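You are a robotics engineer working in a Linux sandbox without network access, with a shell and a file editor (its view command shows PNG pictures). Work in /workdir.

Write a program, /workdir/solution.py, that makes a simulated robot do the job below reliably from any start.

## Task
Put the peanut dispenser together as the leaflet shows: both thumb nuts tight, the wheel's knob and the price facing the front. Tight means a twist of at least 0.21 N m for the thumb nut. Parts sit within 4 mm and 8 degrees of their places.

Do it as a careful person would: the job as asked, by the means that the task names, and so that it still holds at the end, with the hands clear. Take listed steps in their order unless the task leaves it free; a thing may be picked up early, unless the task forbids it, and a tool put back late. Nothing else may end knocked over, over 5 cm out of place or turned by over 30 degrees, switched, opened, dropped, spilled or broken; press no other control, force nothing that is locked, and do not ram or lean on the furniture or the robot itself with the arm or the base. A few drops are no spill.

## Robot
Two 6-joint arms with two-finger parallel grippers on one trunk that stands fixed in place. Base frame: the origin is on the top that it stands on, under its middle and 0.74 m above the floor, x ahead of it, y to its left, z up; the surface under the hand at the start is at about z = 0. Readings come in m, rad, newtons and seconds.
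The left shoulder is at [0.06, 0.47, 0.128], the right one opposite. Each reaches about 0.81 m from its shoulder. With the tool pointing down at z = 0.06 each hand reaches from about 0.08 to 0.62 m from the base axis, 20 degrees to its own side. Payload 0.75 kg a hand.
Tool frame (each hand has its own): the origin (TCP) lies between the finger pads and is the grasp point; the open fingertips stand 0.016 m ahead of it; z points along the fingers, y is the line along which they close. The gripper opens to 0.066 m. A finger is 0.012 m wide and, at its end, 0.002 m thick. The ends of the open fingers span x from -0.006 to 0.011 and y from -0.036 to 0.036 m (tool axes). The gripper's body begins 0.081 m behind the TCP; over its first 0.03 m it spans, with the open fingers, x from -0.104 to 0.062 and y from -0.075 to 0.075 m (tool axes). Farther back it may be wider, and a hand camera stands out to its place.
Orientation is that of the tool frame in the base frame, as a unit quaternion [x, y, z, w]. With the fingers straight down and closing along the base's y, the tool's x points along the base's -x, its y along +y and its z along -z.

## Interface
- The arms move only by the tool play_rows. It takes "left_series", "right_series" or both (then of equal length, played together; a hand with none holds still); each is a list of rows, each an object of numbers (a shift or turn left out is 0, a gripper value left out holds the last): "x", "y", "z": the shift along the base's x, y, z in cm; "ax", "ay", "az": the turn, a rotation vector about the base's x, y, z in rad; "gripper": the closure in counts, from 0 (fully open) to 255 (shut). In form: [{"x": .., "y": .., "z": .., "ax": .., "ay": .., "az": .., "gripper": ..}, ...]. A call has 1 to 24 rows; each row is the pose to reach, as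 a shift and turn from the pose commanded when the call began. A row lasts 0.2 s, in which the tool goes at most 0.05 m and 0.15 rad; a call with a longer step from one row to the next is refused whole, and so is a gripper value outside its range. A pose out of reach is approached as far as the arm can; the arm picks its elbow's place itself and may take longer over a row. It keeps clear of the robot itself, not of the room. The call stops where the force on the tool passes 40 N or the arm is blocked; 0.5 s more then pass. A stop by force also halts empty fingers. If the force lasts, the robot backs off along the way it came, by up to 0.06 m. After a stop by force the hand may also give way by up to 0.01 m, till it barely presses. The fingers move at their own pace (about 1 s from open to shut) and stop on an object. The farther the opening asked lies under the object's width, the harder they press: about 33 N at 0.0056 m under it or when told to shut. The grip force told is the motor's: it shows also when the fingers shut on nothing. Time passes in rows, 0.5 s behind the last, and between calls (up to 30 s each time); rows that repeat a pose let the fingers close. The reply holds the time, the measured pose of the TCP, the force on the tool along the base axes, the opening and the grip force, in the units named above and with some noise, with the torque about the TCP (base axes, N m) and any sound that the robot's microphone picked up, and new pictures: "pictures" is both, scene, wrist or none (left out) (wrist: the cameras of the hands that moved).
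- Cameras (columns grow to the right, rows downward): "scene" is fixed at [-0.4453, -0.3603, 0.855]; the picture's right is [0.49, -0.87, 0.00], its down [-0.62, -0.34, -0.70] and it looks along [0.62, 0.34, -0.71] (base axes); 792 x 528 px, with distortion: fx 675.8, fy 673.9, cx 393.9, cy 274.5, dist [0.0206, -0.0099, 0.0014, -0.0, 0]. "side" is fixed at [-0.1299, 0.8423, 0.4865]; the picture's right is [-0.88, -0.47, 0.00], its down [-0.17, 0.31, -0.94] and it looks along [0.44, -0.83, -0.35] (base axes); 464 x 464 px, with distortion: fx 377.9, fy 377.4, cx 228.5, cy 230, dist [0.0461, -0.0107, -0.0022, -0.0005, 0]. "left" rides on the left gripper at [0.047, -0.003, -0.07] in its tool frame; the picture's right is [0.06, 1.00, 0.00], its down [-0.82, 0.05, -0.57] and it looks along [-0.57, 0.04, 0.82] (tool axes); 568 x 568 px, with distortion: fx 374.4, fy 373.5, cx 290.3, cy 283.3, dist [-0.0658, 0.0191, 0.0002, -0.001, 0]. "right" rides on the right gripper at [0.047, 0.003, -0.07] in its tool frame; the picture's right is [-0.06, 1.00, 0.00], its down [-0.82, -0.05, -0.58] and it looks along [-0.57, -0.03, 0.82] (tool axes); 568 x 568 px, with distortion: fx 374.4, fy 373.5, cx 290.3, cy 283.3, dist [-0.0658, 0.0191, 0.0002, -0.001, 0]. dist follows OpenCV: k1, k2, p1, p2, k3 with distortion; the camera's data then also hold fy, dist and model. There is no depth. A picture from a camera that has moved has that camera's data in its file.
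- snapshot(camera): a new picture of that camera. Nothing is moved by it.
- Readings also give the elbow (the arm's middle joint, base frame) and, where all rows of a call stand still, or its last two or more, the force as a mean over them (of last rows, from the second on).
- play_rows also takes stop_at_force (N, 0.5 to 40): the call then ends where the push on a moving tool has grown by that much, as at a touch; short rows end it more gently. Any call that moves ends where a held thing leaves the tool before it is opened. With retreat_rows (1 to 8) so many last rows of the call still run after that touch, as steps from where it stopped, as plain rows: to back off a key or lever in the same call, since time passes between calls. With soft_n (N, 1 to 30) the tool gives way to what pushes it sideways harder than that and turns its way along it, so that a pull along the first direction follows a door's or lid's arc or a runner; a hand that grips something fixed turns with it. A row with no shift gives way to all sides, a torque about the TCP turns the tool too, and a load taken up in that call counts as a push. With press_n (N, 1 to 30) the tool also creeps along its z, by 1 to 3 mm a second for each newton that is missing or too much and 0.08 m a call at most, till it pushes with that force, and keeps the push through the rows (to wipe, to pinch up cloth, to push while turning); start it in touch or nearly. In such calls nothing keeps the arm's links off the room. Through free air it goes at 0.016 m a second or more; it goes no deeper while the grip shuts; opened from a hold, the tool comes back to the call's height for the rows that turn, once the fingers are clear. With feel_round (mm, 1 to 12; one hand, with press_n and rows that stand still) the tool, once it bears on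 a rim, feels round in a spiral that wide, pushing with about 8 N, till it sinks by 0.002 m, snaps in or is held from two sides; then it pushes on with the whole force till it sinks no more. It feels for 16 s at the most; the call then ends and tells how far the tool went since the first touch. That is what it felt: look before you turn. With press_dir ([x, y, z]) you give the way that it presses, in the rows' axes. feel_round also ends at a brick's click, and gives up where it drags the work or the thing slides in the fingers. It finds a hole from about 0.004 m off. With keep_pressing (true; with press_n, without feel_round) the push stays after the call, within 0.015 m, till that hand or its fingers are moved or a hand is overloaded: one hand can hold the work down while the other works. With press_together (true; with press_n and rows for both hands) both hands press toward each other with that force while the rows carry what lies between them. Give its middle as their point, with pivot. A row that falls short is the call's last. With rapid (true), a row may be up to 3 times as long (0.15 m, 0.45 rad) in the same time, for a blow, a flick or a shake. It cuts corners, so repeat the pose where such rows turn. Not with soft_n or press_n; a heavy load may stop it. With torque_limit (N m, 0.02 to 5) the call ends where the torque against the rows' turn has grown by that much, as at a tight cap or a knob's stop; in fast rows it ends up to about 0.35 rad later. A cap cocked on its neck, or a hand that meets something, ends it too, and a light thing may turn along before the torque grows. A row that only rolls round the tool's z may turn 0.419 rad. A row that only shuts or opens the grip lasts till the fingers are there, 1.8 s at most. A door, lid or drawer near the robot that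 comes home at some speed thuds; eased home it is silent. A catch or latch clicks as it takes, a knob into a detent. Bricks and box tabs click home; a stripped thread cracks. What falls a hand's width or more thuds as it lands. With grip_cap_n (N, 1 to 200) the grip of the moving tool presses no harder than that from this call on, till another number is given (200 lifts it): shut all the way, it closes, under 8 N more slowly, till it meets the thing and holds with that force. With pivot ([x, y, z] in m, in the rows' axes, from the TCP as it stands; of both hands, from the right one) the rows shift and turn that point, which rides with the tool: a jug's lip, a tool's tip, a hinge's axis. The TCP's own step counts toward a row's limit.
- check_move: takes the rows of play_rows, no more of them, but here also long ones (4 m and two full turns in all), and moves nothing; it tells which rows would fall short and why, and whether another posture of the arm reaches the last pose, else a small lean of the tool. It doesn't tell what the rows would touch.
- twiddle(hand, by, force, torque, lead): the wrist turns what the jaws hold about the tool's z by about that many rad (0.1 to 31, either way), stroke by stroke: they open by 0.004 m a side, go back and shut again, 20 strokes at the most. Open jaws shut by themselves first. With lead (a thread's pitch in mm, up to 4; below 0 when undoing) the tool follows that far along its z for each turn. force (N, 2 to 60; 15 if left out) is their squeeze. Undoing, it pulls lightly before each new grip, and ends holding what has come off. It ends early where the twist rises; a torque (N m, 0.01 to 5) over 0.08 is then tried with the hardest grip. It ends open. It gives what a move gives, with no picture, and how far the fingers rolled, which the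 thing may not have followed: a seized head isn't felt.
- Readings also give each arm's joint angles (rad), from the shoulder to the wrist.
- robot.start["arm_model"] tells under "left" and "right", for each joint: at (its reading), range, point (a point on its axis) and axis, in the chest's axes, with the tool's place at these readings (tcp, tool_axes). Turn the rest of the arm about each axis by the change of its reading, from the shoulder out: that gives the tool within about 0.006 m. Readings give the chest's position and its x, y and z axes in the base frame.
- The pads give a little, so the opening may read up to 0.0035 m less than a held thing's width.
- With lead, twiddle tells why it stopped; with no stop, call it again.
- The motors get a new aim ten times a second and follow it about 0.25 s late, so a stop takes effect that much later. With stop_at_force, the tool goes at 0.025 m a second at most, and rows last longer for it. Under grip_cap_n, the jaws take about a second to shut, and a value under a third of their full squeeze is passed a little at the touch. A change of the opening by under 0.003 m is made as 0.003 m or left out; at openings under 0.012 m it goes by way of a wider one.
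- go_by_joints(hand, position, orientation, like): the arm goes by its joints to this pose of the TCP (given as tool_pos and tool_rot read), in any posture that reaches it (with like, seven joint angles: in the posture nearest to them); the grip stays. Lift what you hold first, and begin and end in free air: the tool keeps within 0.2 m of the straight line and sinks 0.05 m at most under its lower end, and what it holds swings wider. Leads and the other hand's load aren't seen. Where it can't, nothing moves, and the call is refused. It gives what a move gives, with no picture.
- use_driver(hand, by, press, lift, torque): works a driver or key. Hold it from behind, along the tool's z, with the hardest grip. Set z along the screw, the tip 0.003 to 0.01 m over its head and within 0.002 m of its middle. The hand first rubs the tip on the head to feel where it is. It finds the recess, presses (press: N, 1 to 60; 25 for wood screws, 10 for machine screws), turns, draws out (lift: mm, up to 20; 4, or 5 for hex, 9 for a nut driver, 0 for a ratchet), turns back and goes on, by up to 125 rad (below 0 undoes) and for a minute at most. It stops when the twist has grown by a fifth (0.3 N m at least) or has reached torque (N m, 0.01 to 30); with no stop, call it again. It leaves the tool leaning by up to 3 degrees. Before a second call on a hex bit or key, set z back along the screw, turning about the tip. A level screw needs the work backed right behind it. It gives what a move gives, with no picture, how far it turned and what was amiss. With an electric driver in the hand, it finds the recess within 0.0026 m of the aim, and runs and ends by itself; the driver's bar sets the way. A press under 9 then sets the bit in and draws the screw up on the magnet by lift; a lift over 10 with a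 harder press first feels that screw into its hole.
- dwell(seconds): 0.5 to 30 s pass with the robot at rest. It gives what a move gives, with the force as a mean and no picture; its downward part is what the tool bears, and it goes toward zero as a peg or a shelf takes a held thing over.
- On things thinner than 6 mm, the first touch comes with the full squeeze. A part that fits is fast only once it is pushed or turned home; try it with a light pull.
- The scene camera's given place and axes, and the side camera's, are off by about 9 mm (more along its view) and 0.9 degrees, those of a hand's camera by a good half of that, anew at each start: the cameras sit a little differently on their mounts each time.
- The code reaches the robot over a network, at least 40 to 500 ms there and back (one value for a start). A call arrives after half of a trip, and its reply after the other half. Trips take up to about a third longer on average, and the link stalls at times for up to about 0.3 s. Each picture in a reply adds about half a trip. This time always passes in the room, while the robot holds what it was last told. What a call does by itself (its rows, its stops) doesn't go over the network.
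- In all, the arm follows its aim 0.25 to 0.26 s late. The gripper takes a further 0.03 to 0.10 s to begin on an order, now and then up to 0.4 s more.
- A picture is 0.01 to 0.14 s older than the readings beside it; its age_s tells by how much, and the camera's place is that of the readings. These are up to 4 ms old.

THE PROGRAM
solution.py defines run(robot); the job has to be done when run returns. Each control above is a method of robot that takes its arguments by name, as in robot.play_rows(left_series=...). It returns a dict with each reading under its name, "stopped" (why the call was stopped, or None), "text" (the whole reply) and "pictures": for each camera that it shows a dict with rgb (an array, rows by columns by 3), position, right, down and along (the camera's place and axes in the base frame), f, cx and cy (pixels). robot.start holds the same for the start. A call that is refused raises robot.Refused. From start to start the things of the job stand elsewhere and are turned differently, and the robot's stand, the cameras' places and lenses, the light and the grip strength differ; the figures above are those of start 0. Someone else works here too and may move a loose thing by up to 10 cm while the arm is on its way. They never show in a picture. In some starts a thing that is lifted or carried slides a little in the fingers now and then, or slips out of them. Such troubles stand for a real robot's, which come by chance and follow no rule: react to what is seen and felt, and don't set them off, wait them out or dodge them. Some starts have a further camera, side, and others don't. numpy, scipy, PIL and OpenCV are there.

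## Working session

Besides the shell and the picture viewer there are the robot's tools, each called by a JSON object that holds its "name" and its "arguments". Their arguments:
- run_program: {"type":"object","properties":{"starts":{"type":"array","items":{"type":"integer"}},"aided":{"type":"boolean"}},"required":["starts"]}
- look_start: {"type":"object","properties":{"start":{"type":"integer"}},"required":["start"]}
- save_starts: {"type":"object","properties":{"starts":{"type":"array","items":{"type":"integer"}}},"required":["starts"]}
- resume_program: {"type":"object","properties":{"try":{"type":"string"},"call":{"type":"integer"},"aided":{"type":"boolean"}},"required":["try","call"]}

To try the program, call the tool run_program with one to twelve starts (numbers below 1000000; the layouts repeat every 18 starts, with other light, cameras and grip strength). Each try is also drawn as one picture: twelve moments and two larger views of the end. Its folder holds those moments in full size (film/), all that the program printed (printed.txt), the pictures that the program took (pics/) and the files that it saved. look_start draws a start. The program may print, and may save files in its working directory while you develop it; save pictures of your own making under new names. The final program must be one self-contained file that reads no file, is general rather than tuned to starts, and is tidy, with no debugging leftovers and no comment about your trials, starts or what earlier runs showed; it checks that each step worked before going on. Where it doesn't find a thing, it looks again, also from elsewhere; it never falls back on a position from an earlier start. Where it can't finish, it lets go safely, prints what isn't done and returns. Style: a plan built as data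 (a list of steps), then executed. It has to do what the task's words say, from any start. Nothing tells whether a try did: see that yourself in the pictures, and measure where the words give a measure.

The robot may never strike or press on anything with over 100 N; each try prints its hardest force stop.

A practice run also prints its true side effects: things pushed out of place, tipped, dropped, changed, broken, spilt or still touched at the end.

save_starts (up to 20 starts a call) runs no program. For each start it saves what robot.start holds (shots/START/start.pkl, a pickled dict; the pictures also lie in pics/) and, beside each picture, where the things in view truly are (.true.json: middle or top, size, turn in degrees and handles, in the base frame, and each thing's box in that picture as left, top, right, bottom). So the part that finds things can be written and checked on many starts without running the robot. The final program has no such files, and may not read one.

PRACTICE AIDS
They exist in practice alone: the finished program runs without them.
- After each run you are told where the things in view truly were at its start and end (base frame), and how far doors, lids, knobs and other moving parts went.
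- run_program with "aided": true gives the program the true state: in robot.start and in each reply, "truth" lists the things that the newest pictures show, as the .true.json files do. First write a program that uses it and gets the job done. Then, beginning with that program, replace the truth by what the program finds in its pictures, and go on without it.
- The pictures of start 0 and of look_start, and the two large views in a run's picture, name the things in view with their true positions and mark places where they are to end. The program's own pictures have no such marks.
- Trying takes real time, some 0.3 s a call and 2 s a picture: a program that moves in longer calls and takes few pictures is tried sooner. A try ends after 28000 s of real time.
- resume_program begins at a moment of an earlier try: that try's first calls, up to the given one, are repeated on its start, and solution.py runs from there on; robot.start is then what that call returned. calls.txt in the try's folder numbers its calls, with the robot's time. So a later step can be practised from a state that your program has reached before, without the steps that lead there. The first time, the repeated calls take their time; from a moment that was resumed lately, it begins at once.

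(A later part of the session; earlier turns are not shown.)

```bash
cd /workdir && cat src/80_job.py
```

```text
# ---------------------------------------------------------------- the job

OVERVIEWS = {"left": [(110, 210), (290, 210), (460, 210), (290, 0)],
             "right": [(110, 0), (290, 0), (460, -20), (440, -220), (110, -210), (320, -420)]}
FURTHER_OVERVIEWS = {"left": [(250, 400), (460, 0), (110, 0)], "right": [(290, -210), (110, -420), (480, -440)]}
FOOT_VIEWS = [(25, -75), (45, 0), (25, 75), (0, 165), (5, 0)]
CHECK_VIEWS = [(50, 30), (25, 60), (45, -30)]
INVENTORY = ["board", "bridge", "plate", "case", "leaflet", "lid", "housing", "dish", "spout", "hopper", "wheel",
             "cup", "nut", "nut"]
SEEN, FOUND = 0.32, 0.45
PITCH, ROLL_FRICTION = 1.25, 0.06
PATIENCE = 6


class Gate:
    """An opening on a part's way down: where it may be, given the offsets from the aim at which the part stuck."""

    OFFSETS = box(np.linspace(-2.5, 2.5, 21), np.linspace(-2.5, 2.5, 21), [0])

    def __init__(self, height, play):
        self.height, self.play = height, play
        self.odds = np.exp(-norm(self.OFFSETS, axis=1) / 0.45)

    def chance(self, offset, blur):
        return (0.5 + 0.5 * np.tanh((self.play - abs(self.OFFSETS - offset)[:, :2]) / blur)).prod(1)

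    def missed(self, offset):
        self.odds *= 1 - 0.85 * self.chance(offset, 0.3)

    def best_offset(self):
        return max(self.OFFSETS, key=lambda offset: self.odds @ self.chance(offset, 0.5))


def screw(arm, point):
    """Rolls the gripped nut on by most of a turn, pressing it down lightly. Gives the twist reached if it met a stop."""
    sink = SHOULDER / arm.radius(point)
    arm.play([arm.taut(arm.joints, SHOULDER) + sink * 1.5])
    try:
        for end in (-0.2, HIGHEST[5] - 0.5):
            arm.play([arm.aim + ROLL * (end - arm.aim[5]) + sink * PITCH / 2], torque_limit=0.15)
        return 0.0
    except Stop as stop:
        if "torque" not in str(stop):
            raise
    arm.play([arm.taut(arm.joints) + ROLL * 0.02])
    torques = [0.0]
    while len(torques) < 11 and np.mean(torques[-2:]) < 0.33:
        arm.play([arm.aim + ROLL * 0.04], rest=2)
        torques.append(abs(arm.reply[arm.side + "_ft_torque"][2]) - ROLL_FRICTION)
    dbg("   twists", np.array(torques))  #dev
    return max(np.convolve(torques, [0.5, 0.5]))


class Job:
    """The assembly. Parts are `loose`, in a hand, or `built` in; a step is `done` once its check has passed."""

    def __init__(self, robot):
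        self.arms = [Arm(robot, side) for side in ("left", "right")]
        self.bench = Bench(self.arms)
        self.mishaps = (Trouble, robot.Refused)
        self.foot = None
        self.loose, self.built, self.done = [], {}, set()
        self.last_seen = {}

    @property
    def pending(self):
        return [step for step in PLAN if step.name not in self.done]

    def others(self, *things):
        return [thing for thing in self.bench.things if thing not in things and thing.kind != "arm's berth"]

    # Getting to know the bench

    def overviews(self, spots, ceiling=HIGH):
        return [picture for arm in self.arms for x, y in spots[arm.side]
                for picture in self.bench.view(arm, (x, y, 0), 440, ceiling=ceiling)]

    def find_foot(self, pictures):
        """Starts the calibration from the overviews, in which each arm is still some degrees off."""
        calibration = None
        for arm in self.arms:
            own = [picture for picture in pictures if picture.arm is arm]
            for picture in sorted(own, key=lambda p: -(colours(p)["green"] & (p.blocked == 0)).sum()):
                find = search("foot", [picture], [], leeway=UNCALIBRATED)
                if find.score > 0.5:
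                    calibration = calibration or Calibration(self.arms, Thing("foot", find.frame))
                    seen = sight(picture, SHAPES["foot"], find.frame, spread(*UNCALIBRATED))
                    if calibration.add(picture, inv(picture.frame) @ seen.frame):
                        break
            else:
                return None
            for other in best_views(own, SHAPES["foot"], calibration.foot.frame):
                if other is not picture:
                    calibration.add(other)
        return calibration

    def calibrate(self):
        """Finds the foot and calibrates both arms on it. Gives the overviews, or nothing if the foot was lost."""
        pictures, calibration = [], None
        for spots in (OVERVIEWS, FURTHER_OVERVIEWS):
            if calibration is None:
                pictures += self.overviews(spots)
                calibration = self.find_foot(pictures)
        if calibration is None:
            return []
        self.foot = self.built["foot"] = calibration.foot
        leaflet = search("leaflet", pictures, self.others())
        nearby = [self.foot, Thing("leaflet", leaflet.frame)] if leaflet.score > FOUND else [self.foot]
        self.bench.things += nearby
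        distance, ceiling = (250, LOW) if leaflet.score > FOUND else (400, HIGH)
        seen = [calibration.add(picture) for arm in self.arms[::-1] for angles in FOOT_VIEWS
                for picture in self.bench.view(arm, self.foot.frame[:3, 3] + 20 * UP, distance, *angles, ceiling)]
        dbg("foot", self.foot.frame[:2, 3], heading(self.foot.frame) / DEG, sum(seen), "errors", calibration.state)  #dev
        self.bench.things = [thing for thing in self.bench.things if thing not in nearby]
        return pictures if sum(seen) >= 0.7 * len(seen) else []

    def spot(self, kind, pictures, fallen=False):
        """The best place for a thing of this kind: where such things are kept, or wherever it may have `fallen`."""
        known = [thing for thing in self.others() if thing.kind != "board" or kind not in ON_THE_BOARD]
        find = search_fallen(kind, pictures, known) if fallen else search(kind, pictures, known, rests(kind)[0])
        dbg("found", kind, find.score, None if find.frame is None else np.r_[find.frame[:3, 3], heading(find.frame) / DEG, lean(find.frame) / DEG], find.evidence)  #dev
        return find

    def add(self, kind, frame, pictures):
        thing = Thing(kind, frame)
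        self.bench.things.append(thing)
        if kind in HOLDS:
            self.loose.append(thing)
        if kind == "plate":
            self.face_price_forward(thing, pictures)

    def survey(self):
        """Calibrates the arms and finds everything on the table."""
        for arm in self.arms:
            arm.play([np.r_[arm.joints[0], PARKED[1:]], PARKED], 0.8, closure=0)
            arm.anchor(PARKED)
        pictures = self.calibrate() or self.calibrate() or self.calibrate()
        if not pictures:
            raise Trouble("the dispenser's foot is not to be seen")
        self.bench.things.append(self.foot)
        missing = list(INVENTORY)
        for spots in (None, FURTHER_OVERVIEWS):
            if spots and missing:
                pictures += self.overviews(spots)
            for kind in list(missing):
                find = self.spot(kind, pictures)
                if find.score > FOUND:
                    self.add(kind, find.frame, pictures)
                    missing.remove(kind)

    @staticmethod
    def face_price_forward(plate, pictures):
        """Turns the plate's model so that its -y face is the printed one."""
        contrast = {-1: [], 1: []}
        for picture, side in product(pictures, BOTH):
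            to_camera = inv(picture.frame) @ plate.frame
            eye = inv(to_camera)[:3, 3]
            pixels = picture.project(apply(to_camera, box(np.arange(-22, 23), [3 * side], np.arange(14, 36))))
            if side * eye[1] > 0.3 * norm(eye) and picture.shows(pixels).all():
                greens = picture.rgb[(*pixels.round().astype(int).T[::-1], 1)]
                contrast[side].append(np.percentile(greens, 8) / np.percentile(greens, 80))
        dbg("plate", contrast)  #dev
        front, back = (np.median(contrast[side] or 0.75) for side in BOTH)
        if back < front:
            plate.frame = plate.frame @ flat(yaw=np.pi)

    # Keeping track

    def seat(self, step):
        """Where the step's part belongs, given where its host stands."""
        host_seat = next((flat(*other.seat) for other in PLAN if other.name == step.host), pose())
        return self.built[step.host].frame @ inv(host_seat) @ flat(*step.seat)

    def track(self, picture, spot, doubted=()):
        """Follows the dispenser, which slides easily, and trims the arm to agree with the picture at the spot.

        The `doubted` things only count as hiding what is behind them.
        """
        foot, trimmed = self.foot.frame, not np.array_equal(picture.arm.trim, pose())
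        group = Group([(thing.shape, inv(foot) @ thing.frame) for thing in self.built.values() if thing not in doubted])
        drift = spread(*((0.4, 0.1) if trimmed else (1.2, 0.3)), inv(foot) @ pose(spot))
        doubts = [drift + spread((shift, shift, 0), (0, 0, degrees)) for shift, degrees in ((0.6, 0.2), (5, 2), (14, 6))]
        seen = sight_widely(picture, group, foot, doubts, [*doubted, *self.loose], enough=0.6)
        change = seen.frame @ inv(foot)
        dbg("   track", seen.score, seen.count, mmdeg(pose(-spot) @ change @ pose(spot)))  #dev
        if seen.count < 100:
            return
        if seen.score < SEEN:
            raise Astray("the dispenser is not where it was")
        slide = flat(*apply(change, spot)[:2], 0, heading(change)) @ flat(*-spot[:2])
        self.shift(slide)
        picture.arm.trim = rigid(slide @ inv(change) @ picture.arm.trim)

    def shift(self, slide):
        for thing in self.built.values():
            thing.frame = slide @ thing.frame

    def watch(self, arm, thing):
        """Brings a loose thing's pose up to date from where the hand is."""
        picture, upright = arm.look(), pose(axes=thing.frame[:3, :3].T)
        doubts = [spread((shift, shift, 1.5), (0.5, 0.5, shift), upright) for shift in (3, 10)]
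        seen = sight_widely(picture, thing.shape, thing.frame, doubts, self.others(thing))
        note("take", picture, [(thing.kind, seen.frame)], seen.score, mmdeg(inv(thing.frame) @ seen.frame))  #dev
        if seen.score < SEEN:
            self.lose(thing)
            raise Trouble(f"the {thing.kind} is not where it was")
        thing.frame = seen.frame

    def watch_load(self, picture):
        """Brings the held part's pose in the fingers up to date. Tells whether it was seen."""
        arm, load = picture.arm, picture.arm.load
        pinch, swivel = inv(load.frame) @ pose(PINCH), 0.3 if arm.hold.edge_on else 10
        doubts = [spread((1.5, 0.4, 1.5), min(0.6, swivel), pinch), spread((5, 0.4, 5), (0.6, swivel, 0.6), pinch)]
        for swing in (0, -3 * swivel, 3 * swivel):
            guess = arm.tool() @ pose(PINCH) @ turn(y=swing * DEG) @ pose(-PINCH) @ arm.grasped
            seen = sight_widely(picture, load.shape, guess, doubts)
            dbg("   in hand", seen.score, seen.count, mmdeg(pose(-PINCH) @ inv(arm.tool()) @ seen.frame @ inv(load.frame) @ pose(PINCH)))  #dev
            if seen.score > SEEN + abs(swing) / 400:
                load.frame = rigid(inv(arm.tool()) @ seen.frame)
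                slip = untwist(inv(arm.grasped) @ load.frame)
                if norm(slip[:3]) > 2 or norm(slip[3:]) > 1.5 * DEG:
                    arm.grasped = load.frame
                return True
        return False

    def lose(self, thing):
        for things in (self.bench.things, self.loose):
            if thing in things:
                things.remove(thing)
        self.last_seen[thing.kind] = thing.frame[:3, 3] * (1, 1, 0)

    def views_round(self, spot, distance, slant):
        arm = min(self.arms, key=lambda arm: norm(arm.shoulder - spot))
        return [picture for side in (0, 90, -90) for picture in self.bench.view(arm, spot, distance, slant, side)]

    def seek(self, kind):
        """Looks for a part that has gone, first round its last place and then all over the table."""
        pictures = self.views_round(self.last_seen.get(kind, self.foot.frame[:3, 3]), 380, 5)
        for spots, needed in ((None, FOUND + 0.1), (OVERVIEWS, FOUND + 0.05), (FURTHER_OVERVIEWS, FOUND)):
            pictures += self.overviews(spots, LOW) if spots else []
            find = self.spot(kind, pictures, fallen=True)
            if find.score > FOUND - 0.1:
                pictures += self.views_round(apply(find.frame, SHAPES[kind].middle), 270, 30)
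                find = self.spot(kind, pictures, fallen=True)
            if find.score > needed:
                return self.add(kind, find.frame, pictures)
        raise Trouble(f"the {kind} is not to be seen")

    def seek_dispenser(self):
        """Finds the dispenser again after it has been moved."""
        known = self.others(*self.built.values())
        find = search("foot", self.overviews(OVERVIEWS), known)
        if find.score < FOUND:
            raise Astray("the dispenser is not to be seen")
        self.shift(find.frame @ inv(self.foot.frame))

    # Taking and leaving

    def fetch(self, step):
        """Takes the step's part so that it can go to its seat. Gives the arm, and its trim at the seat if known.

        If need be, a part that is in the way is moved first, or this one is righted or put down on its way.
        """
        for legs_left in range(6, -1, -1):
            if not any(thing.kind == step.kind for thing in self.loose):
                self.seek(step.kind)
            options = [option for thing in self.loose if thing.kind == step.kind
                       for option in self.bench.moves(thing, step, self.seat(step), legs_left > 0)]
            cost, thing, pick, place, stopover = min(options, key=lambda option: option[0])
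            if cost == np.inf:
                thing, pick, place, stopover = self.bench.way_to(thing, self.loose)
            dbg("FETCH", step.name, thing.kind, pick.arm.side, "tilt", pick.tilt, [float(round(o[0], 2)) for o in options], None if stopover is None else stopover[:2, 3])  #dev
            trim = self.rehearse(step, place) if step.blind and stopover is None else pose()
            self.take(thing, pick, place)
            if stopover is None:
                return pick.arm, trim
            self.set_down(pick.arm, stopover)
        raise Trouble(f"no arm can take the {step.kind} to its place")

    def rehearse(self, step, grasp):
        """Sights the seat with the empty hand, from the very pose in which it will bring the part."""
        self.bench.travel(grasp.arm, grasp.arm.joints_for(raised(self.seat(step) @ grasp.grip, step.depth + 8)))
        self.watch_seat(grasp.arm.look(), step)
        return grasp.arm.trim

    def take(self, thing, grasp, wanted):
        """Picks the thing up. A symmetric one then counts as held in the `wanted` grasp, which looks the same."""
        def goal(back=0):
            return pose(way * back) @ thing.frame @ grasp.grip

        arm, way, opening = grasp.arm, approach(thing.frame, grasp.grip), grasp.hold.width + TAKING
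        arm.grip(min(opening, arm.opening))
< truncated lines 293-301 >
...6) > 3:
            raise Trouble(f"the fingers do not get round the {thing.kind}")
        arm.poise(goal(), PINCH, 0.6, 3, tries=6)
        arm.lower(goal(), PINCH, swing=True)
        offset = untwist(inv(arm.tool()) @ goal()) * (1, 0, 1, 0, 1, 0)
        arm.grip(0)
        dbg("gripped", arm.opening, arm.reply[arm.side + "_grip_force"], offset)  #dev
        if not arm.holds(grasp.hold.width):
            raise Trouble(f"the fingers missed the {thing.kind}")
        self.lose(thing)
        arm.hold, arm.grasped = grasp.hold, twist(offset) @ inv(wanted.grip)
        arm.load, arm.origin = Thing(thing.kind, arm.grasped), arm.tool() @ arm.grasped
        self.bench.withdraw(arm, (12, 45))

    def release(self, arm):
        """Opens the fingers a little, and gives the part that they have let go."""
        arm.relax()
        thing = carried(arm)
        arm.grip(arm.hold.width + PARTING)
        arm.load = None
        self.bench.things.append(thing)
        return thing

    def draw_off(self, arm):
        self.bench.withdraw(arm)
        self.bench.widen(arm)

    def set_down(self, arm, frame):
        self.bench.travel(arm, arm.joints_for(raised(frame @ inv(arm.load.frame), 35)))
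        self.watch_load(arm.look())
        goal, point = frame @ inv(arm.load.frame), arm.load.frame[:3, 3]
        arm.poise(raised(goal, 6), point, 2, 3, tries=4)
        arm.lower(raised(goal, -3), point)
        thing = self.release(arm)
        thing.frame = frame
        self.loose.append(thing)
        self.draw_off(arm)
        self.watch(arm, thing)

    def clear_hands(self):
        """After a mishap: notes what has slipped out, lifts the hands clear and puts down what they still hold."""
        for arm in self.arms:
            if not arm.parked:
                arm.relax()
            if arm.load and not arm.holds(arm.hold.width):
                self.note_drop(carried(arm))
                arm.load = None
            if not arm.load:
                self.bench.widen(arm)
            if self.bench.room(arm, [arm.tool()], arm.opening, arm.load)[0] < 15:
                self.bench.withdraw(arm, (10, 25, 45))
            if arm.load:
                self.set_down(arm, self.bench.resting_place(arm))

    def note_drop(self, thing):
        """A part that slipped out over its seat may have fallen into it, which the next review will tell."""
        step = self.pending[0]
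        if step.kind == thing.kind and norm((thing.frame - self.seat(step))[:2, 3]) < 25:
            thing.frame = raised(self.seat(step), step.perch)
            self.bench.things.append(thing)
            self.built[step.name] = thing
        else:
            self.lose(thing)

    # Putting in

    def watch_seat(self, picture, step, screens=()):
        """Brings the dispenser's pose up to date, and that of the part which has the step's seat."""
        self.track(picture, self.seat(step)[:3, 3] + step.gates[-1][0] * UP, screens)
        host = self.built[step.host]
        if host is not self.foot:
            seen = sight(picture, host.shape, host.frame, spread((0.5, 0.5, 0.1), (0.05, 0.05, 0.4)),
                         self.others(host) + list(screens))
            dbg("   host", seen.score, seen.count, mmdeg(inv(host.frame) @ seen.frame))  #dev
            if seen.score > 0.55 and seen.count > 100:
                host.frame = host.frame @ level(inv(host.frame) @ seen.frame)
        note("aim", picture, [(t.kind, t.frame) for t in list(screens) + list(self.built.values())[::-1]])  #dev

    def aim(self, arm, step):
        """Looks at the held part and the dispenser. Gives the seat, and the part's origin in the tool frame."""
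        picture = arm.look()
        if not self.watch_load(picture):
            raise Trouble(f"the {step.kind} is not to be seen in the fingers")
        self.watch_seat(picture, step, [carried(arm)])
        dbg("   at", mmdeg(inv(self.seat(step)) @ arm.tool() @ arm.load.frame))  #dev
        tips, rest = self.bench.clearance(arm, self.seat(step) @ inv(arm.load.frame), arm.opening)
        if tips < -2 or rest < 0:
            raise Trouble(f"the {step.kind} has shifted too far in the fingers")
        return self.seat(step), arm.load.frame[:3, 3]

    def insert(self, step, arm, trim):
        """Lowers the held part through the step's gates. Where it lands on a rim, it is lifted and tried again.

        On the last stretch it is steered toward the dispenser's axis, so that the parts' play does not add up.
        """
        def goal(height, offset=(0, 0, 0)):
            return seat @ pose(offset) @ flat(z=height) @ inv(arm.load.frame)

        seat, span = self.seat(step), max(20, arm.load.shape.high[0])
        gates = [Gate(*gate) for gate in step.gates]
        self.bench.travel(arm, arm.joints_for(goal(step.depth + 25)))
        arm.trim = trim
        seat, point = self.aim(arm, step)
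        arm.poise(goal(step.depth + 2), point, 0.8, 4, span)
        lift = 4.5
        for _ in range(24):
            gate, offset = gates[0], gates[0].best_offset()
            seat, point = self.aim(arm, step)
            arm.poise(goal(gate.height, offset), point, min(0.8, gate.play / 2), lift, span, tries=14)
            left = arm.lower(goal(gate.height - 3.5, offset), point, swing=True, leeway=gate.play + 0.8)
            reached = apply(inv(seat) @ arm.tool(), point)
            dbg("ATTEMPT", step.name, offset[:2], reached, left, "q2", arm.joints[2])  #dev
            if left < 1.5 and len(gates) > 1:
                gates.pop(0)
                arm.lower(goal(gates[0].height + 4), point)
                continue
            if left < 1.5:
                centred = apply(inv(seat) @ self.foot.frame, step.seat).clip(-gate.play, gate.play) * (1, 1, 0)
                left = arm.lower(goal(-6 if step.blind else step.perch - 0.7, centred), point)
                if step.blind and left < 1:
                    raise Trouble(f"nothing bears the {step.kind} where its seat should be")
                seat, point = self.aim(arm, step)
                if misfit(carried(arm), seat)[1] < step.perch + 2.8:
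                    return
            gate.missed(reached)
            lift = 4.5 + np.clip(reached[2] - gate.height, 0, 3)
        raise Trouble(f"the {step.kind} does not go in")

    # Screwing

    def tighten(self, step):
        """Screws the nut down, a turn at a time, till the wrist's motor tells that it is tight."""
        def over(arm, height):
            q = arm.joints_for(flat(*nut.frame[:3, 3] + (10 + height) * UP) @ DOWN @ pose(-point))
            return np.r_[q[:5], LOWEST[5] + 0.05]

        def centre():
            self.watch_nut(arm, step)
            goal = arm.tool(over(arm, 0))
            arm.poise(goal, point, 0.6, 0, 5)
            return norm(apply(arm.tool() - goal, point) * (1, 1, 0.6)) < 3

        nut, point, width = self.built[step.name], PINCH * UP, HOLDS["nut"][0].width
        arm = max(self.arms, key=lambda arm: over(arm, 0)[2])
        self.bench.travel(arm, over(arm, 30))
        arm.grip(width + PARTING)
        centre()
        for _ in range(24):
            if not centre():
                dbg("OFF CENTRE")  #dev
                continue
            gap = (nut.frame - self.seat(step))[2, 3]
            arm.grip(0)
            if not arm.holds(width):
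                raise Trouble("the fingers missed the nut")
            torque = screw(arm, point)
            dbg("STROKE", gap, torque, arm.opening, arm.joints[5], apply(arm.tool(), point) - nut.frame[:3, 3], "q2", arm.joints[2])  #dev
            arm.relax()
            arm.grip(width + PARTING)
            if torque > step.torque + 0.03 and gap < PITCH + 1:
                nut.frame = raised(nut.frame, -gap)
                return self.draw_off(arm)
            self.bench.withdraw(arm, [3])
            arm.play([np.r_[arm.aim[:5], LOWEST[5] + 0.05]], rest=1)
        raise Trouble("the nut does not get tight")

    def watch_nut(self, arm, step):
        picture, nut = arm.look(), self.built[step.name]
        self.track(picture, nut.frame[:3, 3], [nut])
        seen = sight_widely(picture, nut.shape, nut.frame, [spread(1, 0.3), spread(4, 0.3)], self.others(nut))
        note("stroke", picture, [("nut", seen.frame)] + [(t.kind, t.frame) for t in self.built.values() if t is not nut], seen.score, seen.frame[:3, 3] - self.seat(step)[:3, 3])  #dev
        if seen.score < SEEN:
            raise Trouble("the nut does not show on its stud")
        nut.frame = flat(*seen.frame[:3, 3])

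    # Checking

    def views_of(self, things):
        """Pictures of these things from round the dispenser's front, each taken only when it is asked for."""
        cloud = np.concatenate([thing.cloud for thing in things])
        spot, distance = (cloud.min(0) + cloud.max(0)) / 2, 240 + 0.55 * np.ptp(cloud[:, 2])
        for (slant, side), arm in product(CHECK_VIEWS, self.arms):
            yield from self.bench.view(arm, spot, distance, slant, side * np.sign(arm.shoulder[1]))

    def sight_in_seat(self, picture, step):
        """Fits the step's part near its seat. Gives the fit, and whether that shows the part sitting right."""
        thing, seat = self.built[step.name], self.seat(step)
        perch = np.clip((thing.frame - seat)[2, 3], 0, step.perch)
        doubts = [spread((1, 1, 1.5 + perch), 0.7), spread(3, 3), spread(6, 7)]
        seen = sight_widely(picture, thing.shape, raised(seat, perch), doubts, self.others(thing), enough=0.65)
        aside, high = misfit(Thing(thing.kind, seen.frame), seat)
        note("placed", picture, [(thing.kind, seen.frame)], seen.score, seen.count, aside, high, mmdeg(inv(seat) @ seen.frame))  #dev
        return seen, seen.score > SEEN and aside < 3.6 and -3 < high < (step.depth - 1.5 if step.torque else 2.5)

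    def inspect(self, steps, spot, pictures):
        """Goes through the pictures till each step's part has mostly shown in its seat.

        A part that shows elsewhere counts as loose again, and one that does not show where it should as lost.
        """
        doubted, votes, sightings = list(steps), Counter(), {step: [] for step in steps}
        for picture in pictures:
            self.track(picture, spot, [self.built[step.name] for step in doubted])
            for step in list(doubted):
                seen, right = self.sight_in_seat(picture, step)
                if seen.count > 50 and seen.score > SEEN:
                    votes[step] += 1 if right else -1
                if seen.count > 50 and not right:
                    sightings[step].append(seen)
                if votes[step] > 0:
                    self.settle(step, seen.frame)
                    doubted.remove(step)
            if not doubted:
                return
        amiss = [step for step in doubted if sightings[step] or step.name not in self.done]
        for step in amiss:
            self.take_out(step, max(sightings[step], key=lambda seen: seen.score, default=None))
        if amiss:
            raise Trouble("not in its seat: the " + ", the ".join(step.name for step in amiss))

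    def settle(self, step, frame):
        """Notes where a newly placed part sits. Its top shows best, and what is neither nut nor wheel stands upright."""
        if step.name not in self.done:
            thing, seat = self.built[step.name], self.seat(step)
            upright = seat @ level(inv(seat) @ frame @ flat(z=thing.shape.high[2]))
            thing.frame = frame if step.kind in ("nut", "wheel") else upright

    def take_out(self, step, seen):
        """Counts a part as loose where it was seen, or else as lost. A nut that sits too low is upside down."""
        thing = self.built.pop(step.name)
        self.done.discard(step.name)
        if seen and seen.score > SEEN:
            inverted = step.torque and (seen.frame - self.seat(step))[2, 3] < -3
            thing.frame = seen.frame @ flat(z=20) @ DOWN if inverted else seen.frame
            self.loose.append(thing)
        else:
            self.lose(thing)

    def held_fast(self, step):
        """Whether the step is done and its part cannot come out: it is screwed on, or another one stands over it."""
        thing = self.built[step.name]
        low, high = thing.cloud.min(0), thing.cloud.max(0)
        spots = [other.frame[:3, 3] for other in self.others(thing)
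                 if other.kind in HOLDS and other.cloud[:, 2].max() > high[2]]
        return step.name in self.done and (step.torque or any((spot == spot.clip(low, high))[:2].all() for spot in spots))

    def review(self):
        """Looks the dispenser over. If a part is amiss, the next review turns to the one below it."""
        steps = [step for step in PLAN if step.name in self.built and not self.held_fast(step)]
        try:
            self.inspect(steps, self.foot.frame[:3, 3] + 50 * UP, self.views_of(self.built.values()))
        except Astray:
            self.seek_dispenser()
            raise

    # The steps

    def do(self, step):
        if step.name not in self.built:
            arm, trim = self.fetch(step)
            self.insert(step, arm, trim)
            thing = self.built[step.name] = self.release(arm)
            self.draw_off(arm)
            self.inspect([step], self.seat(step)[:3, 3], chain([arm.look()], self.views_of([thing])))
        if step.torque:
            self.tighten(step)
        self.done.add(step.name)

    def assemble(self):
        """Works through the plan. After a mishap, and at the end, the hands are cleared and the work is reviewed."""
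        setbacks, shaken = Counter(), False
        while True:
            task = self.pending[0].text if self.pending else "look the work over"
            try:
                if shaken or not self.pending:
                    self.clear_hands()
                    self.review()
                    shaken = False
                if not self.pending:
                    return
                checkpoint(self)  #dev
                self.do(self.pending[0])
            except self.mishaps as mishap:
                print(f"While trying to {task}: {mishap}.")
                dbg("TROUBLE", mishap)  #dev
                shaken, setbacks[task] = True, setbacks[task] + 1
                if setbacks[task] >= PATIENCE:
                    raise

    def leave(self):
        """Puts down whatever is still held and takes the arms out of the way."""
        for _ in range(3):
            try:
                self.clear_hands()
                for arm in self.arms:
                    self.bench.park(arm)
                return
            except self.mishaps as mishap:
                print(f"While leaving: {mishap}.")


def run(robot):
    job = Job(robot)
    try:
        job.survey()
        job.assemble()
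        print("The dispenser is put together.")
    except job.mishaps as mishap:
        print(f"Giving up: {mishap}.")
    job.leave()
    for step in job.pending:
        print(f"Not done: {step.text}.")
```

```bash
cd /workdir && cat src/40_arm.py src/50_plan.py
```

```text
# ---------------------------------------------------------------- the arms

UPPER_ARM, ELBOW_BEND, FOREARM, HAND = np.hypot(300, 60), np.arctan2(60, 300), 300.0, 199.7
REACH = UPPER_ARM + FOREARM - 9
LOWEST = np.array([-2.9, -1.5, 0.45, -1.5, 0.3, -2.98])
HIGHEST = np.array([2.9, 1.17, 2.85, 1.5, 2.13, 2.98])
DOWN = pose(axes=np.diag([-1.0, 1, -1]))
OPEN = 66.0
PINCH = np.array([2.5, 0, 10])
PARKED = np.array([0, -0.5, 1.75, 0, 1.8, 0])
SHOULDER, ROLL = np.eye(6)[[1, 5]]
DROOP = np.array([0, 0.0027, 0.0023, 0.011, 0.004, 0])
FRICTION, FRICTION_BY_LOAD = np.array([0.0023, 0.0005, 0.006, 0.0025, 0.0035, 0.004]), 0.002 * SHOULDER
TIPS, FINGERS = 16, 24
CALIBRATION_SIGMA = np.r_[np.full(6, 1.7 * DEG), np.array([0.1, 0.2, 0.6, 0.6]) * DEG, [0.8] * 3, [0.4 * DEG] * 3]


def hand_spheres(opening):
    """Spheres (x, y, z, radius) in the tool frame that cover the hand: its TIPS, the rest of its FINGERS, its body."""
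    finger = [(0, 1.5, 14, 2), (6, 1.5, 14, 2), (-1, 3, 8, 3.5), (7, 3, 8, 3.5), (-3, 5.5, 0, 5.5), (8, 5.5, 0, 5.5),
              (-5, 8.5, -12, 8), (11, 8.5, -12, 8), (-9, 13, -30, 12), (14, 13, -30, 12),
              (-13, 18, -53, 16), (18, 18, -53, 16)]
    spheres = [(x, s * (y + opening / 2), z, r) for x, y, z, r in finger for s in BOTH]
    spheres += [(x, y, -96, 18) for x in (-13, 13) for y in range(-66, 67, 22)]
    spheres += [(50, 0, -78, 18), (-55, 0, -130, 25)] + [(-82, y, -128, 29) for y in (-8, 8)]
    return np.array(spheres + [(0, 0, z, 40) for z in (-125, -160, -200)], float)


class Arm:
    """One arm: its kinematics, its errors as learnt from pictures, and its moves.

    Joint angles are those of the motors. `tool` and `joints_for` go between them and the true pose,
    by the `errors` of the joints and by a `trim` that holds only where the hand is at work.
    """

    def __init__(self, robot, side):
        self.robot, self.side = robot, side
        start = robot.start
        self.shoulder = (np.array(start["arm_model"][side]["point"][1]) + start["chest position"]) * 1000
        self.errors, self.trim = np.zeros(len(CALIBRATION_SIGMA)), pose()
        self.read(start)
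        self.aim, self.anchored = self.joints.copy(), False
        self.drag = np.zeros((2, 6))
        self.stated_mount = inv(self.forward(self.joints)) @ Picture(start["pictures"][side], self).stated
        self.mount = None
        self.load = self.hold = self.grasped = self.origin = None

    def read(self, reply):
        self.reply = reply
        self.opening = reply[self.side + "_width"] * 1000
        axes = Rotation.from_quat(reply[self.side + "_tool_rot"]).as_matrix()
        self.joints = self.inverse(pose(np.array(reply[self.side + "_tool_pos"]) * 1000, axes))

    @property
    def parked(self):
        return abs(self.joints - PARKED).max() < 0.08

    # Kinematics

    def links(self, q):
        """Poses of the upper arm, the forearm at the elbow, the wrist and the tool."""
        upper = pose(self.shoulder, rot((0, 0, q[0])) @ rot((0, q[1], 0)))
        fore = upper @ pose((60, 0, 300), rot((0, q[2], 0)))
        wrist = fore @ pose((0, 0, FOREARM), rot((0, 0, q[3])) @ rot((0, q[4], 0)))
        return upper, fore, wrist, wrist @ flat(z=HAND, yaw=q[5])

    def forward(self, q):
        return self.links(q)[3]

    def inverse(self, frame):
        wrist = frame[:3, 3] - frame[:3, 2] * HAND - self.shoulder
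        span = np.clip(norm(wrist), 50, UPPER_ARM + FOREARM - 0.01)
        waist, slope = np.arctan2(wrist[1], wrist[0]), np.arctan2(norm(wrist[:2]), wrist[2])
        upper = slope - np.arccos((UPPER_ARM ** 2 + span ** 2 - FOREARM ** 2) / (2 * UPPER_ARM * span)) - ELBOW_BEND
        fore = slope + np.arccos((FOREARM ** 2 + span ** 2 - UPPER_ARM ** 2) / (2 * FOREARM * span))
        rest = (rot((0, 0, waist)) @ rot((0, fore, 0))).T @ frame[:3, :3]
        return np.array([waist, upper, fore - upper, np.arctan2(rest[1, 2], rest[0, 2]), lean(rest),
                         np.arctan2(rest[2, 1], -rest[2, 0])])

    @staticmethod
    def burden(q):
        """The torques of gravity on the joints, in N m."""
        pitch = q[1] + q[2]
        elbow = 3.4 * np.sin(pitch)
        forearm_roll = -0.63 * np.sin(pitch) * np.sin(q[4]) * np.sin(q[3])
        wrist = 0.63 * (np.sin(pitch) * np.cos(q[4]) * np.cos(q[3]) + np.cos(pitch) * np.sin(q[4]))
        return np.array([0, 6.2 * np.sin(q[1] + ELBOW_BEND) + elbow, elbow, forearm_roll, wrist, 0])

    def bend(self, q, errors):
        """How far the joints truly stand from their motors: a zero offset, and sag under gravity."""
        return errors[:6] + np.r_[0, errors[6:10], 0] * self.burden(q)

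    def taut(self, q, ways=np.zeros(6)):
        """The aim that holds the motors at these angles, each on the point of moving in its way (-1, 0 or 1)."""
        burden = self.burden(q)
        friction = FRICTION + FRICTION_BY_LOAD * burden + np.where(ways > 0, *self.drag)
        return q - DROOP * burden + ways * friction

    def tool(self, q=None, errors=None):
        q = self.joints if q is None else q
        errors = self.errors if errors is None else errors
        return self.trim @ self.forward(q + self.bend(q, errors)) @ twist(errors[10:])

    def joints_for(self, frame):
        q = self.inverse(inv(self.trim) @ frame @ inv(twist(self.errors[10:])))
        return q - self.bend(q, self.errors)

    def ease(self, frame):
        """How far the pose lies within the arm's limits, in rad; below zero it is out of reach."""
        if norm(frame[:3, 3] - frame[:3, 2] * HAND - self.shoulder) > REACH:
            return -1.0
        q = self.joints_for(frame)
        return min((q - LOWEST).min(), (HIGHEST - q).min())

    def spheres(self, frame, opening):
        """Spheres in the base frame that cover the hand and the forearm at this pose."""
        hand = hand_spheres(min(opening, OPEN))
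        hand[:, :3] = apply(frame, hand[:, :3])
        fore = self.links(self.inverse(frame))[1]
        return np.r_[hand, np.c_[apply(fore, box([0], [0], range(0, 300, 45))), np.full(7, 42)]]

    # Moves

    def play(self, aims, pace=1.0, rest=0, closure=None, **options):
        """Commands the joint angles in turn; `pace` is the share of the top speed."""
        path = [self.aim]
        for aim in aims:
            frames = [self.forward(q) for q in np.linspace(path[-1], aim, 7)]
            steps = [untwist(inv(a) @ b) for a, b in zip(frames, frames[1:])]
            count = int(6 * max(max(norm(step[:3]) / 44, norm(step[3:]) / 0.13) for step in steps) / pace) + 1
            path += list(np.linspace(path[-1], aim, count + 1)[1:])
        path = path[1:] + [path[-1]] * rest
        while path:
            batch, path = path[:24], path[24:]
            start, rows = self.forward(self.aim), []
            for end in map(self.forward, batch):
                values = np.r_[(end - start)[:3, 3] / 10, rotvec(end @ inv(start))]
                rows.append(dict(zip(("x", "y", "z", "ax", "ay", "az"), values.tolist())))
                if closure is not None:
                    rows[-1]["gripper"] = closure
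            before = self.joints  #dev
            self.read(self.robot.play_rows(**{self.side + "_series": rows}, **options))
            record(self, before, batch)  #dev
            self.aim = batch[-1].copy()
            if self.reply["stopped"] or "out of reach" in self.reply["text"]:
                self.aim, self.anchored = self.joints.copy(), False
                notes = [line for line in self.reply["text"].splitlines() if "out of reach" in line]
                raise Stop(f"the {self.side} arm stopped: {self.reply['stopped'] or notes[0]}")

    def anchor(self, q):
        """Commands a pose near the present one outright, since rows only count from the last command."""
        frame = self.forward(q)
        self.read(self.robot.go_by_joints(hand=self.side, position=(frame[:3, 3] / 1000).tolist(),
                                          orientation=Rotation.from_matrix(frame[:3, :3]).as_quat().tolist(),
                                          like=self.reply[self.side + "_joint angles"]))
        dbg("anchor", (q - self.joints) * 1000, self.reply["text"].splitlines()[0])  #dev
        self.aim, self.anchored, self.drag = q.copy(), True, np.zeros((2, 6))

    def sweep(self, q):
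        """A long move to the joint angles. Where the arm is held up on the way, it goes back a little."""
        start, self.drag = self.joints, np.zeros((2, 6))
        self.play([self.taut(q, np.sign(q - start) * (abs(q - start) > 0.02))], 0.5 if self.load else 0.8, rest=3)
        if not self.anchored:
            self.anchor(self.taut(q))
        short = norm((self.tool() - self.tool(q))[:3, 3])
        dbg("      sweep", short, (self.joints - q) * 1000)  #dev
        if short > 22:
            self.play([self.taut(self.joints + (start - self.joints) * 0.3)], 0.4, rest=1)
            raise Trouble(f"something holds up the {self.side} arm")

    def relax(self):
        """Takes the push out of all joints."""
        self.play([self.taut(self.joints)], rest=1)

    def grip(self, opening):
        opening = min(opening, OPEN)
        if abs(opening - self.opening) > 1:
            self.play([self.aim], rest=3, closure=int(255 * (1 - opening / OPEN)))

    def holds(self, width):
        """Whether the shut fingers stand as they would on something of this width."""
        return max(0.7, width - 5) < self.opening < width + 2.5

    def nudge(self, steps, learn=True):
        """Moves each joint by its step, making up for its friction; those without a step are left alone.

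        With `learn`, how far a joint then stays behind its aim is added to its `drag` in that way.
        """
        start, ways = self.joints, np.sign(steps)
        taut = np.where(ways, self.taut(start, ways), self.aim)
        self.play([taut, taut + ways * np.maximum(abs(steps), 0.0012)], 0.4, rest=1)
        if learn:
            behind = (self.aim - self.taut(self.joints, ways)) * ways
            stuck = (self.joints - start) * ways < 0.0005
            self.drag = np.clip(self.drag + np.array([ways > 0, ways < 0]) * behind * np.where(stuck, 1, 0.4), -0.008, 0.015)

    def steps_to(self, goal, point, tolerance, span=30, tilt=0.016):
        """The joint steps that take `point` of the tool to where the goal has it, less those too small to matter.

        The wrist sticks and jumps, so it is left alone within `tilt`, and the other joints make up for it.
        A turn about the vertical counts by how far it moves something `span` away.
        """
        def miss(q):
            frame = self.tool(q)
            return np.r_[apply(goal, point) - apply(frame, point), span * rotvec(goal @ inv(frame))[2]]

        wanted, free = self.joints_for(goal), [0, 1, 2, 5]
        wanted[3:5] = np.where(abs(wanted - self.joints)[3:5] > tilt, wanted[3:5], self.joints[3:5])
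        levers = np.array([miss(wanted) - miss(wanted + 1e-4 * unit) for unit in np.eye(6)[free]]).T / 1e-4
        wanted[free] += np.linalg.solve(levers, miss(wanted))
        steps = wanted - self.joints
        sideways = norm(levers - np.outer(levers[:, 1], levers[2] / levers[2, 1]), axis=0)
        self.residue = sideways * steps[free]  #dev
        steps[[0, 2, 5]] *= (sideways * abs(steps[free]) > tolerance)[[0, 2, 3]]
        return steps

    def height(self, point):
        return apply(self.tool(), point)[2]

    def radius(self, point):
        """How far the point sinks for each rad of the shoulder."""
        return norm((apply(self.tool(), point) - self.shoulder)[:2])

    def glide(self, goal, point=np.zeros(3)):
        self.nudge(self.steps_to(goal, point, 0.5))

    def poise(self, goal, point, tolerance, lift, span=30, tries=8):
        """Comes to rest where a swing of the shoulder alone, by `lift` downward, will reach the goal.

        One joint alone moves the hand truly, whereas several together make it wander by a millimetre.
        If the joints stay far off their aim, the commanded pose has strayed and is set anew.
        """
        for _ in range(tries):
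            steps = self.steps_to(goal, point, tolerance, span)
            steps[1] -= lift / self.radius(point)
            above = self.height(point) - apply(goal, point)[2] - lift
            dbg("      poise", self.residue, above, steps * 1000, (self.drag[:, :3] * 1000).ravel().round())  #dev
            if abs(above) < 2 and abs(steps[1]) * self.radius(point) < 2.5:
                steps[1] = 0
            if not steps.any():
                break
            self.nudge(steps)
            if abs(self.aim - self.taut(self.joints))[:3].max() > 0.04:
                self.anchor(self.taut(self.joints))

    def lower(self, goal, point, way=UP, swing=False, stride=3.5, leeway=np.inf):
        """Brings `point` to the goal against the direction `way`, pushing only lightly. Tells how much is left.

        With `swing` the shoulder alone does it, and gives up if the point strays by more than `leeway`.
        The wrist is left alone on the last stretch.
        """
        def rest():
            return apply(self.tool(), point) - apply(goal, point)

        left, stalls, extra = rest() @ way, 0, 0
        while left > 0.5 and stalls < 5 and extra < 3:
            if swing:
                steps = SHOULDER * min(left, stride) / self.radius(point)
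            else:
                steps = self.steps_to(pose(way * max(0, left - stride)) @ goal, point, 0.4, 30, 0.025 if left > 12 else 1)
            if way is UP:
                steps[1] = max(0, steps[1]) + extra * 0.003
            self.nudge(steps, learn=way is not UP)
            before, left = left, rest() @ way
            extra = extra + 1 if before - left < 0.3 * min(before, stride) else 0
            stalls += extra > 0
            dbg("      lower", left, -rest()[:2], steps * 1000, self.reply[self.side + "_contact_force"])  #dev
            if norm(rest()[:2]) > leeway + max(0, left - stride) / 3:
                break
        return left

    def look(self):
        """A new picture of the hand's camera. The first ones also tell where the camera sits on the hand."""
        for _ in range(4):
            picture = Picture(self.robot.snapshot(camera=self.side)["pictures"][self.side], self)
            if self.mount is None:
                found = fit_fingers(picture, inv(self.stated_mount), self.opening)
                self.mount = inv(found.frame) if found.score > 0.75 else None
            if self.mount is not None:
                for body in Fingers(self.opening).bodies():
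                    picture.cover(picture.blocked, apply(inv(self.mount), body))
                return picture
        raise Trouble(f"the {self.side} camera does not show the fingers clearly")


# ---------------------------------------------------------------- the plan

@dataclass(frozen=True)
class Hold:
    """A way to pinch a part: where, across which width, along which headings and with which tilts of the hand.

    The point turns with the heading. A part that the camera sees `edge_on` does not show whether it has swivelled.
    """
    point: tuple
    width: float
    headings: tuple = (0, 180)
    tilts: tuple = (0, -10, 10, -20, 20, -30, 30, -40, 40, -50, 50)
    cost: float = 0.0
    edge_on: bool = False


ALL_ROUND, SQUARE, ACROSS = tuple(range(0, 360, 30)), (0, 90, 180, 270), (90, 270)
HOLDS = {
    "dish": [Hold((0, 0, 12), 58)],
    "cup": [Hold((0, 0, 30), 45, ALL_ROUND)],
    "bridge": [Hold((0, 0, 5), 60), Hold((0, 0, 7.2), 60, tilts=(0,), cost=1)],
    "nut": [Hold((0, 0, 11), 30, ALL_ROUND, (0, -10, 10, -20, 20))],
    "spout": [Hold((0, 0, 36), 56, SQUARE)],
    "housing": [Hold((0, 0, 34), 56, ACROSS), Hold((0, 0, 23), 56, cost=0.3)],
    "wheel": [Hold((-43.2, 0, 17.2), 28.6, (90,)), Hold((43.2, 0, 17.2), 28.6, (270,))],
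    "hopper": [Hold((0, 0, 88), 56)],
    "lid": [Hold((0, 0, 27), 22.8, ALL_ROUND)],
    "plate": [Hold((0, 0, 32), 6, tilts=(20, 30, 40, 50), edge_on=True), Hold((0, 0, 32), 6, cost=0.5, edge_on=True)],
}
ASLANT = (-55, -45, -35, 35, 45, 55)
ANY_TILT = ASLANT + (-145, -135, -125, -90, 90, 125, 135, 145, 180)
RIGHTING_HOLDS = {
    "dish": [Hold((0, 0, 9), 58, tilts=ANY_TILT)],
    "cup": [Hold((0, 0, 24), 44, ALL_ROUND, ANY_TILT)],
    "nut": [Hold((0, 0, z), 30, ALL_ROUND, ANY_TILT) for z in (6, 10)],
    "spout": [Hold((0, 0, 32), 56, SQUARE, ANY_TILT)],
    "housing": [Hold((0, 0, 23), 56, SQUARE, ANY_TILT)],
    "hopper": [Hold((0, 0, 80), 56, tilts=ANY_TILT), Hold((0, 0, 5), 56, ACROSS, (-90, 90), cost=1)]
    + [Hold((0, y, 100), 3, ACROSS, ASLANT) for y in (-58.5, 58.5)],
}
TIPPED = {"dish": [(0, 90), (0, 180)], "cup": [(0, 88), (0, 180)], "nut": [(0, 90), (0, 180)],
          "spout": [(0, 66), (0, 90), (0, 180)], "housing": [(90, 0), (0, 90), (0, 180)],
          "hopper": [(90, 0), (0, 54), (0, 90), (0, 180)], "plate": [(90, 0)]}
SYMMETRY = {"case": 2, "dish": 2, "cup": 12, "bridge": 2, "nut": 12, "spout": 4, "housing": 2, "hopper": 2, "lid": 2}
ON_THE_BOARD = {"bridge": 18, "plate": 9}


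@dataclass(eq=False)
class Step:
    """One step of the leaflet. `seat` is the part's place in the frame of the foot, whose front is -y.

    On its way down into its `host` the part passes `gates`: each is a height over the seat, and the
    play that is left to either side from there on. In a `blind` step the held part hides the
    dispenser from the hand's camera.
    """
    text: str
    name: str
    seat: tuple
    host: str
    gates: list
    torque: float = 0.0
    blind: bool = False

    @property
    def kind(self):
        return self.name.split()[-1]

    @property
    def depth(self):
        return self.gates[0][0]

    @property
    def perch(self):
        """How far over its seat the part rests once it is let go: a nut stays on top of its thread."""
        return 7 if self.torque else 0


PLAN = [
    Step("set the dish between the foot's brackets", "dish", (0, 10, 14), "foot", [(4.5, 0.8)]),
    Step("stand the cup in the dish", "cup", (0, 10, 18), "dish", [(13, 1.2), (3.5, 1.2)]),
    Step("lay the bridge on the posts", "bridge", (0, 10, 88), "foot", [(18.5, 0.8), (7.2, 0.7)]),
    Step("tighten the left thumb nut", "left nut", (-70, 10, 96), "foot", [(12, 0.8)], torque=0.21),
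    Step("tighten the right thumb nut", "right nut", (70, 10, 96), "foot", [(12, 0.8)], torque=0.21),
    Step("hang the spout in the bridge", "spout", (0, 10, 70), "bridge", [(26, 4), (4, 1.5)]),
    Step("set the housing in the spout", "housing", (0, 10, 104), "spout", [(8, 0.8)]),
    Step("lay the wheel in the notches, knob to the front", "wheel", (0, 10, 120.8), "housing", [(35, 2), (19, 1)]),
    Step("set the hopper in the housing", "hopper", (0, 10, 146), "housing", [(8, 0.8)], blind=True),
    Step("put the lid on the hopper", "lid", (0, 10, 246), "hopper", [(8, 0.8)], blind=True),
    Step("stand the price plate in its slot, price to the front", "plate", (-62, -54, 17), "foot", [(8, 0.8)]),
]
```

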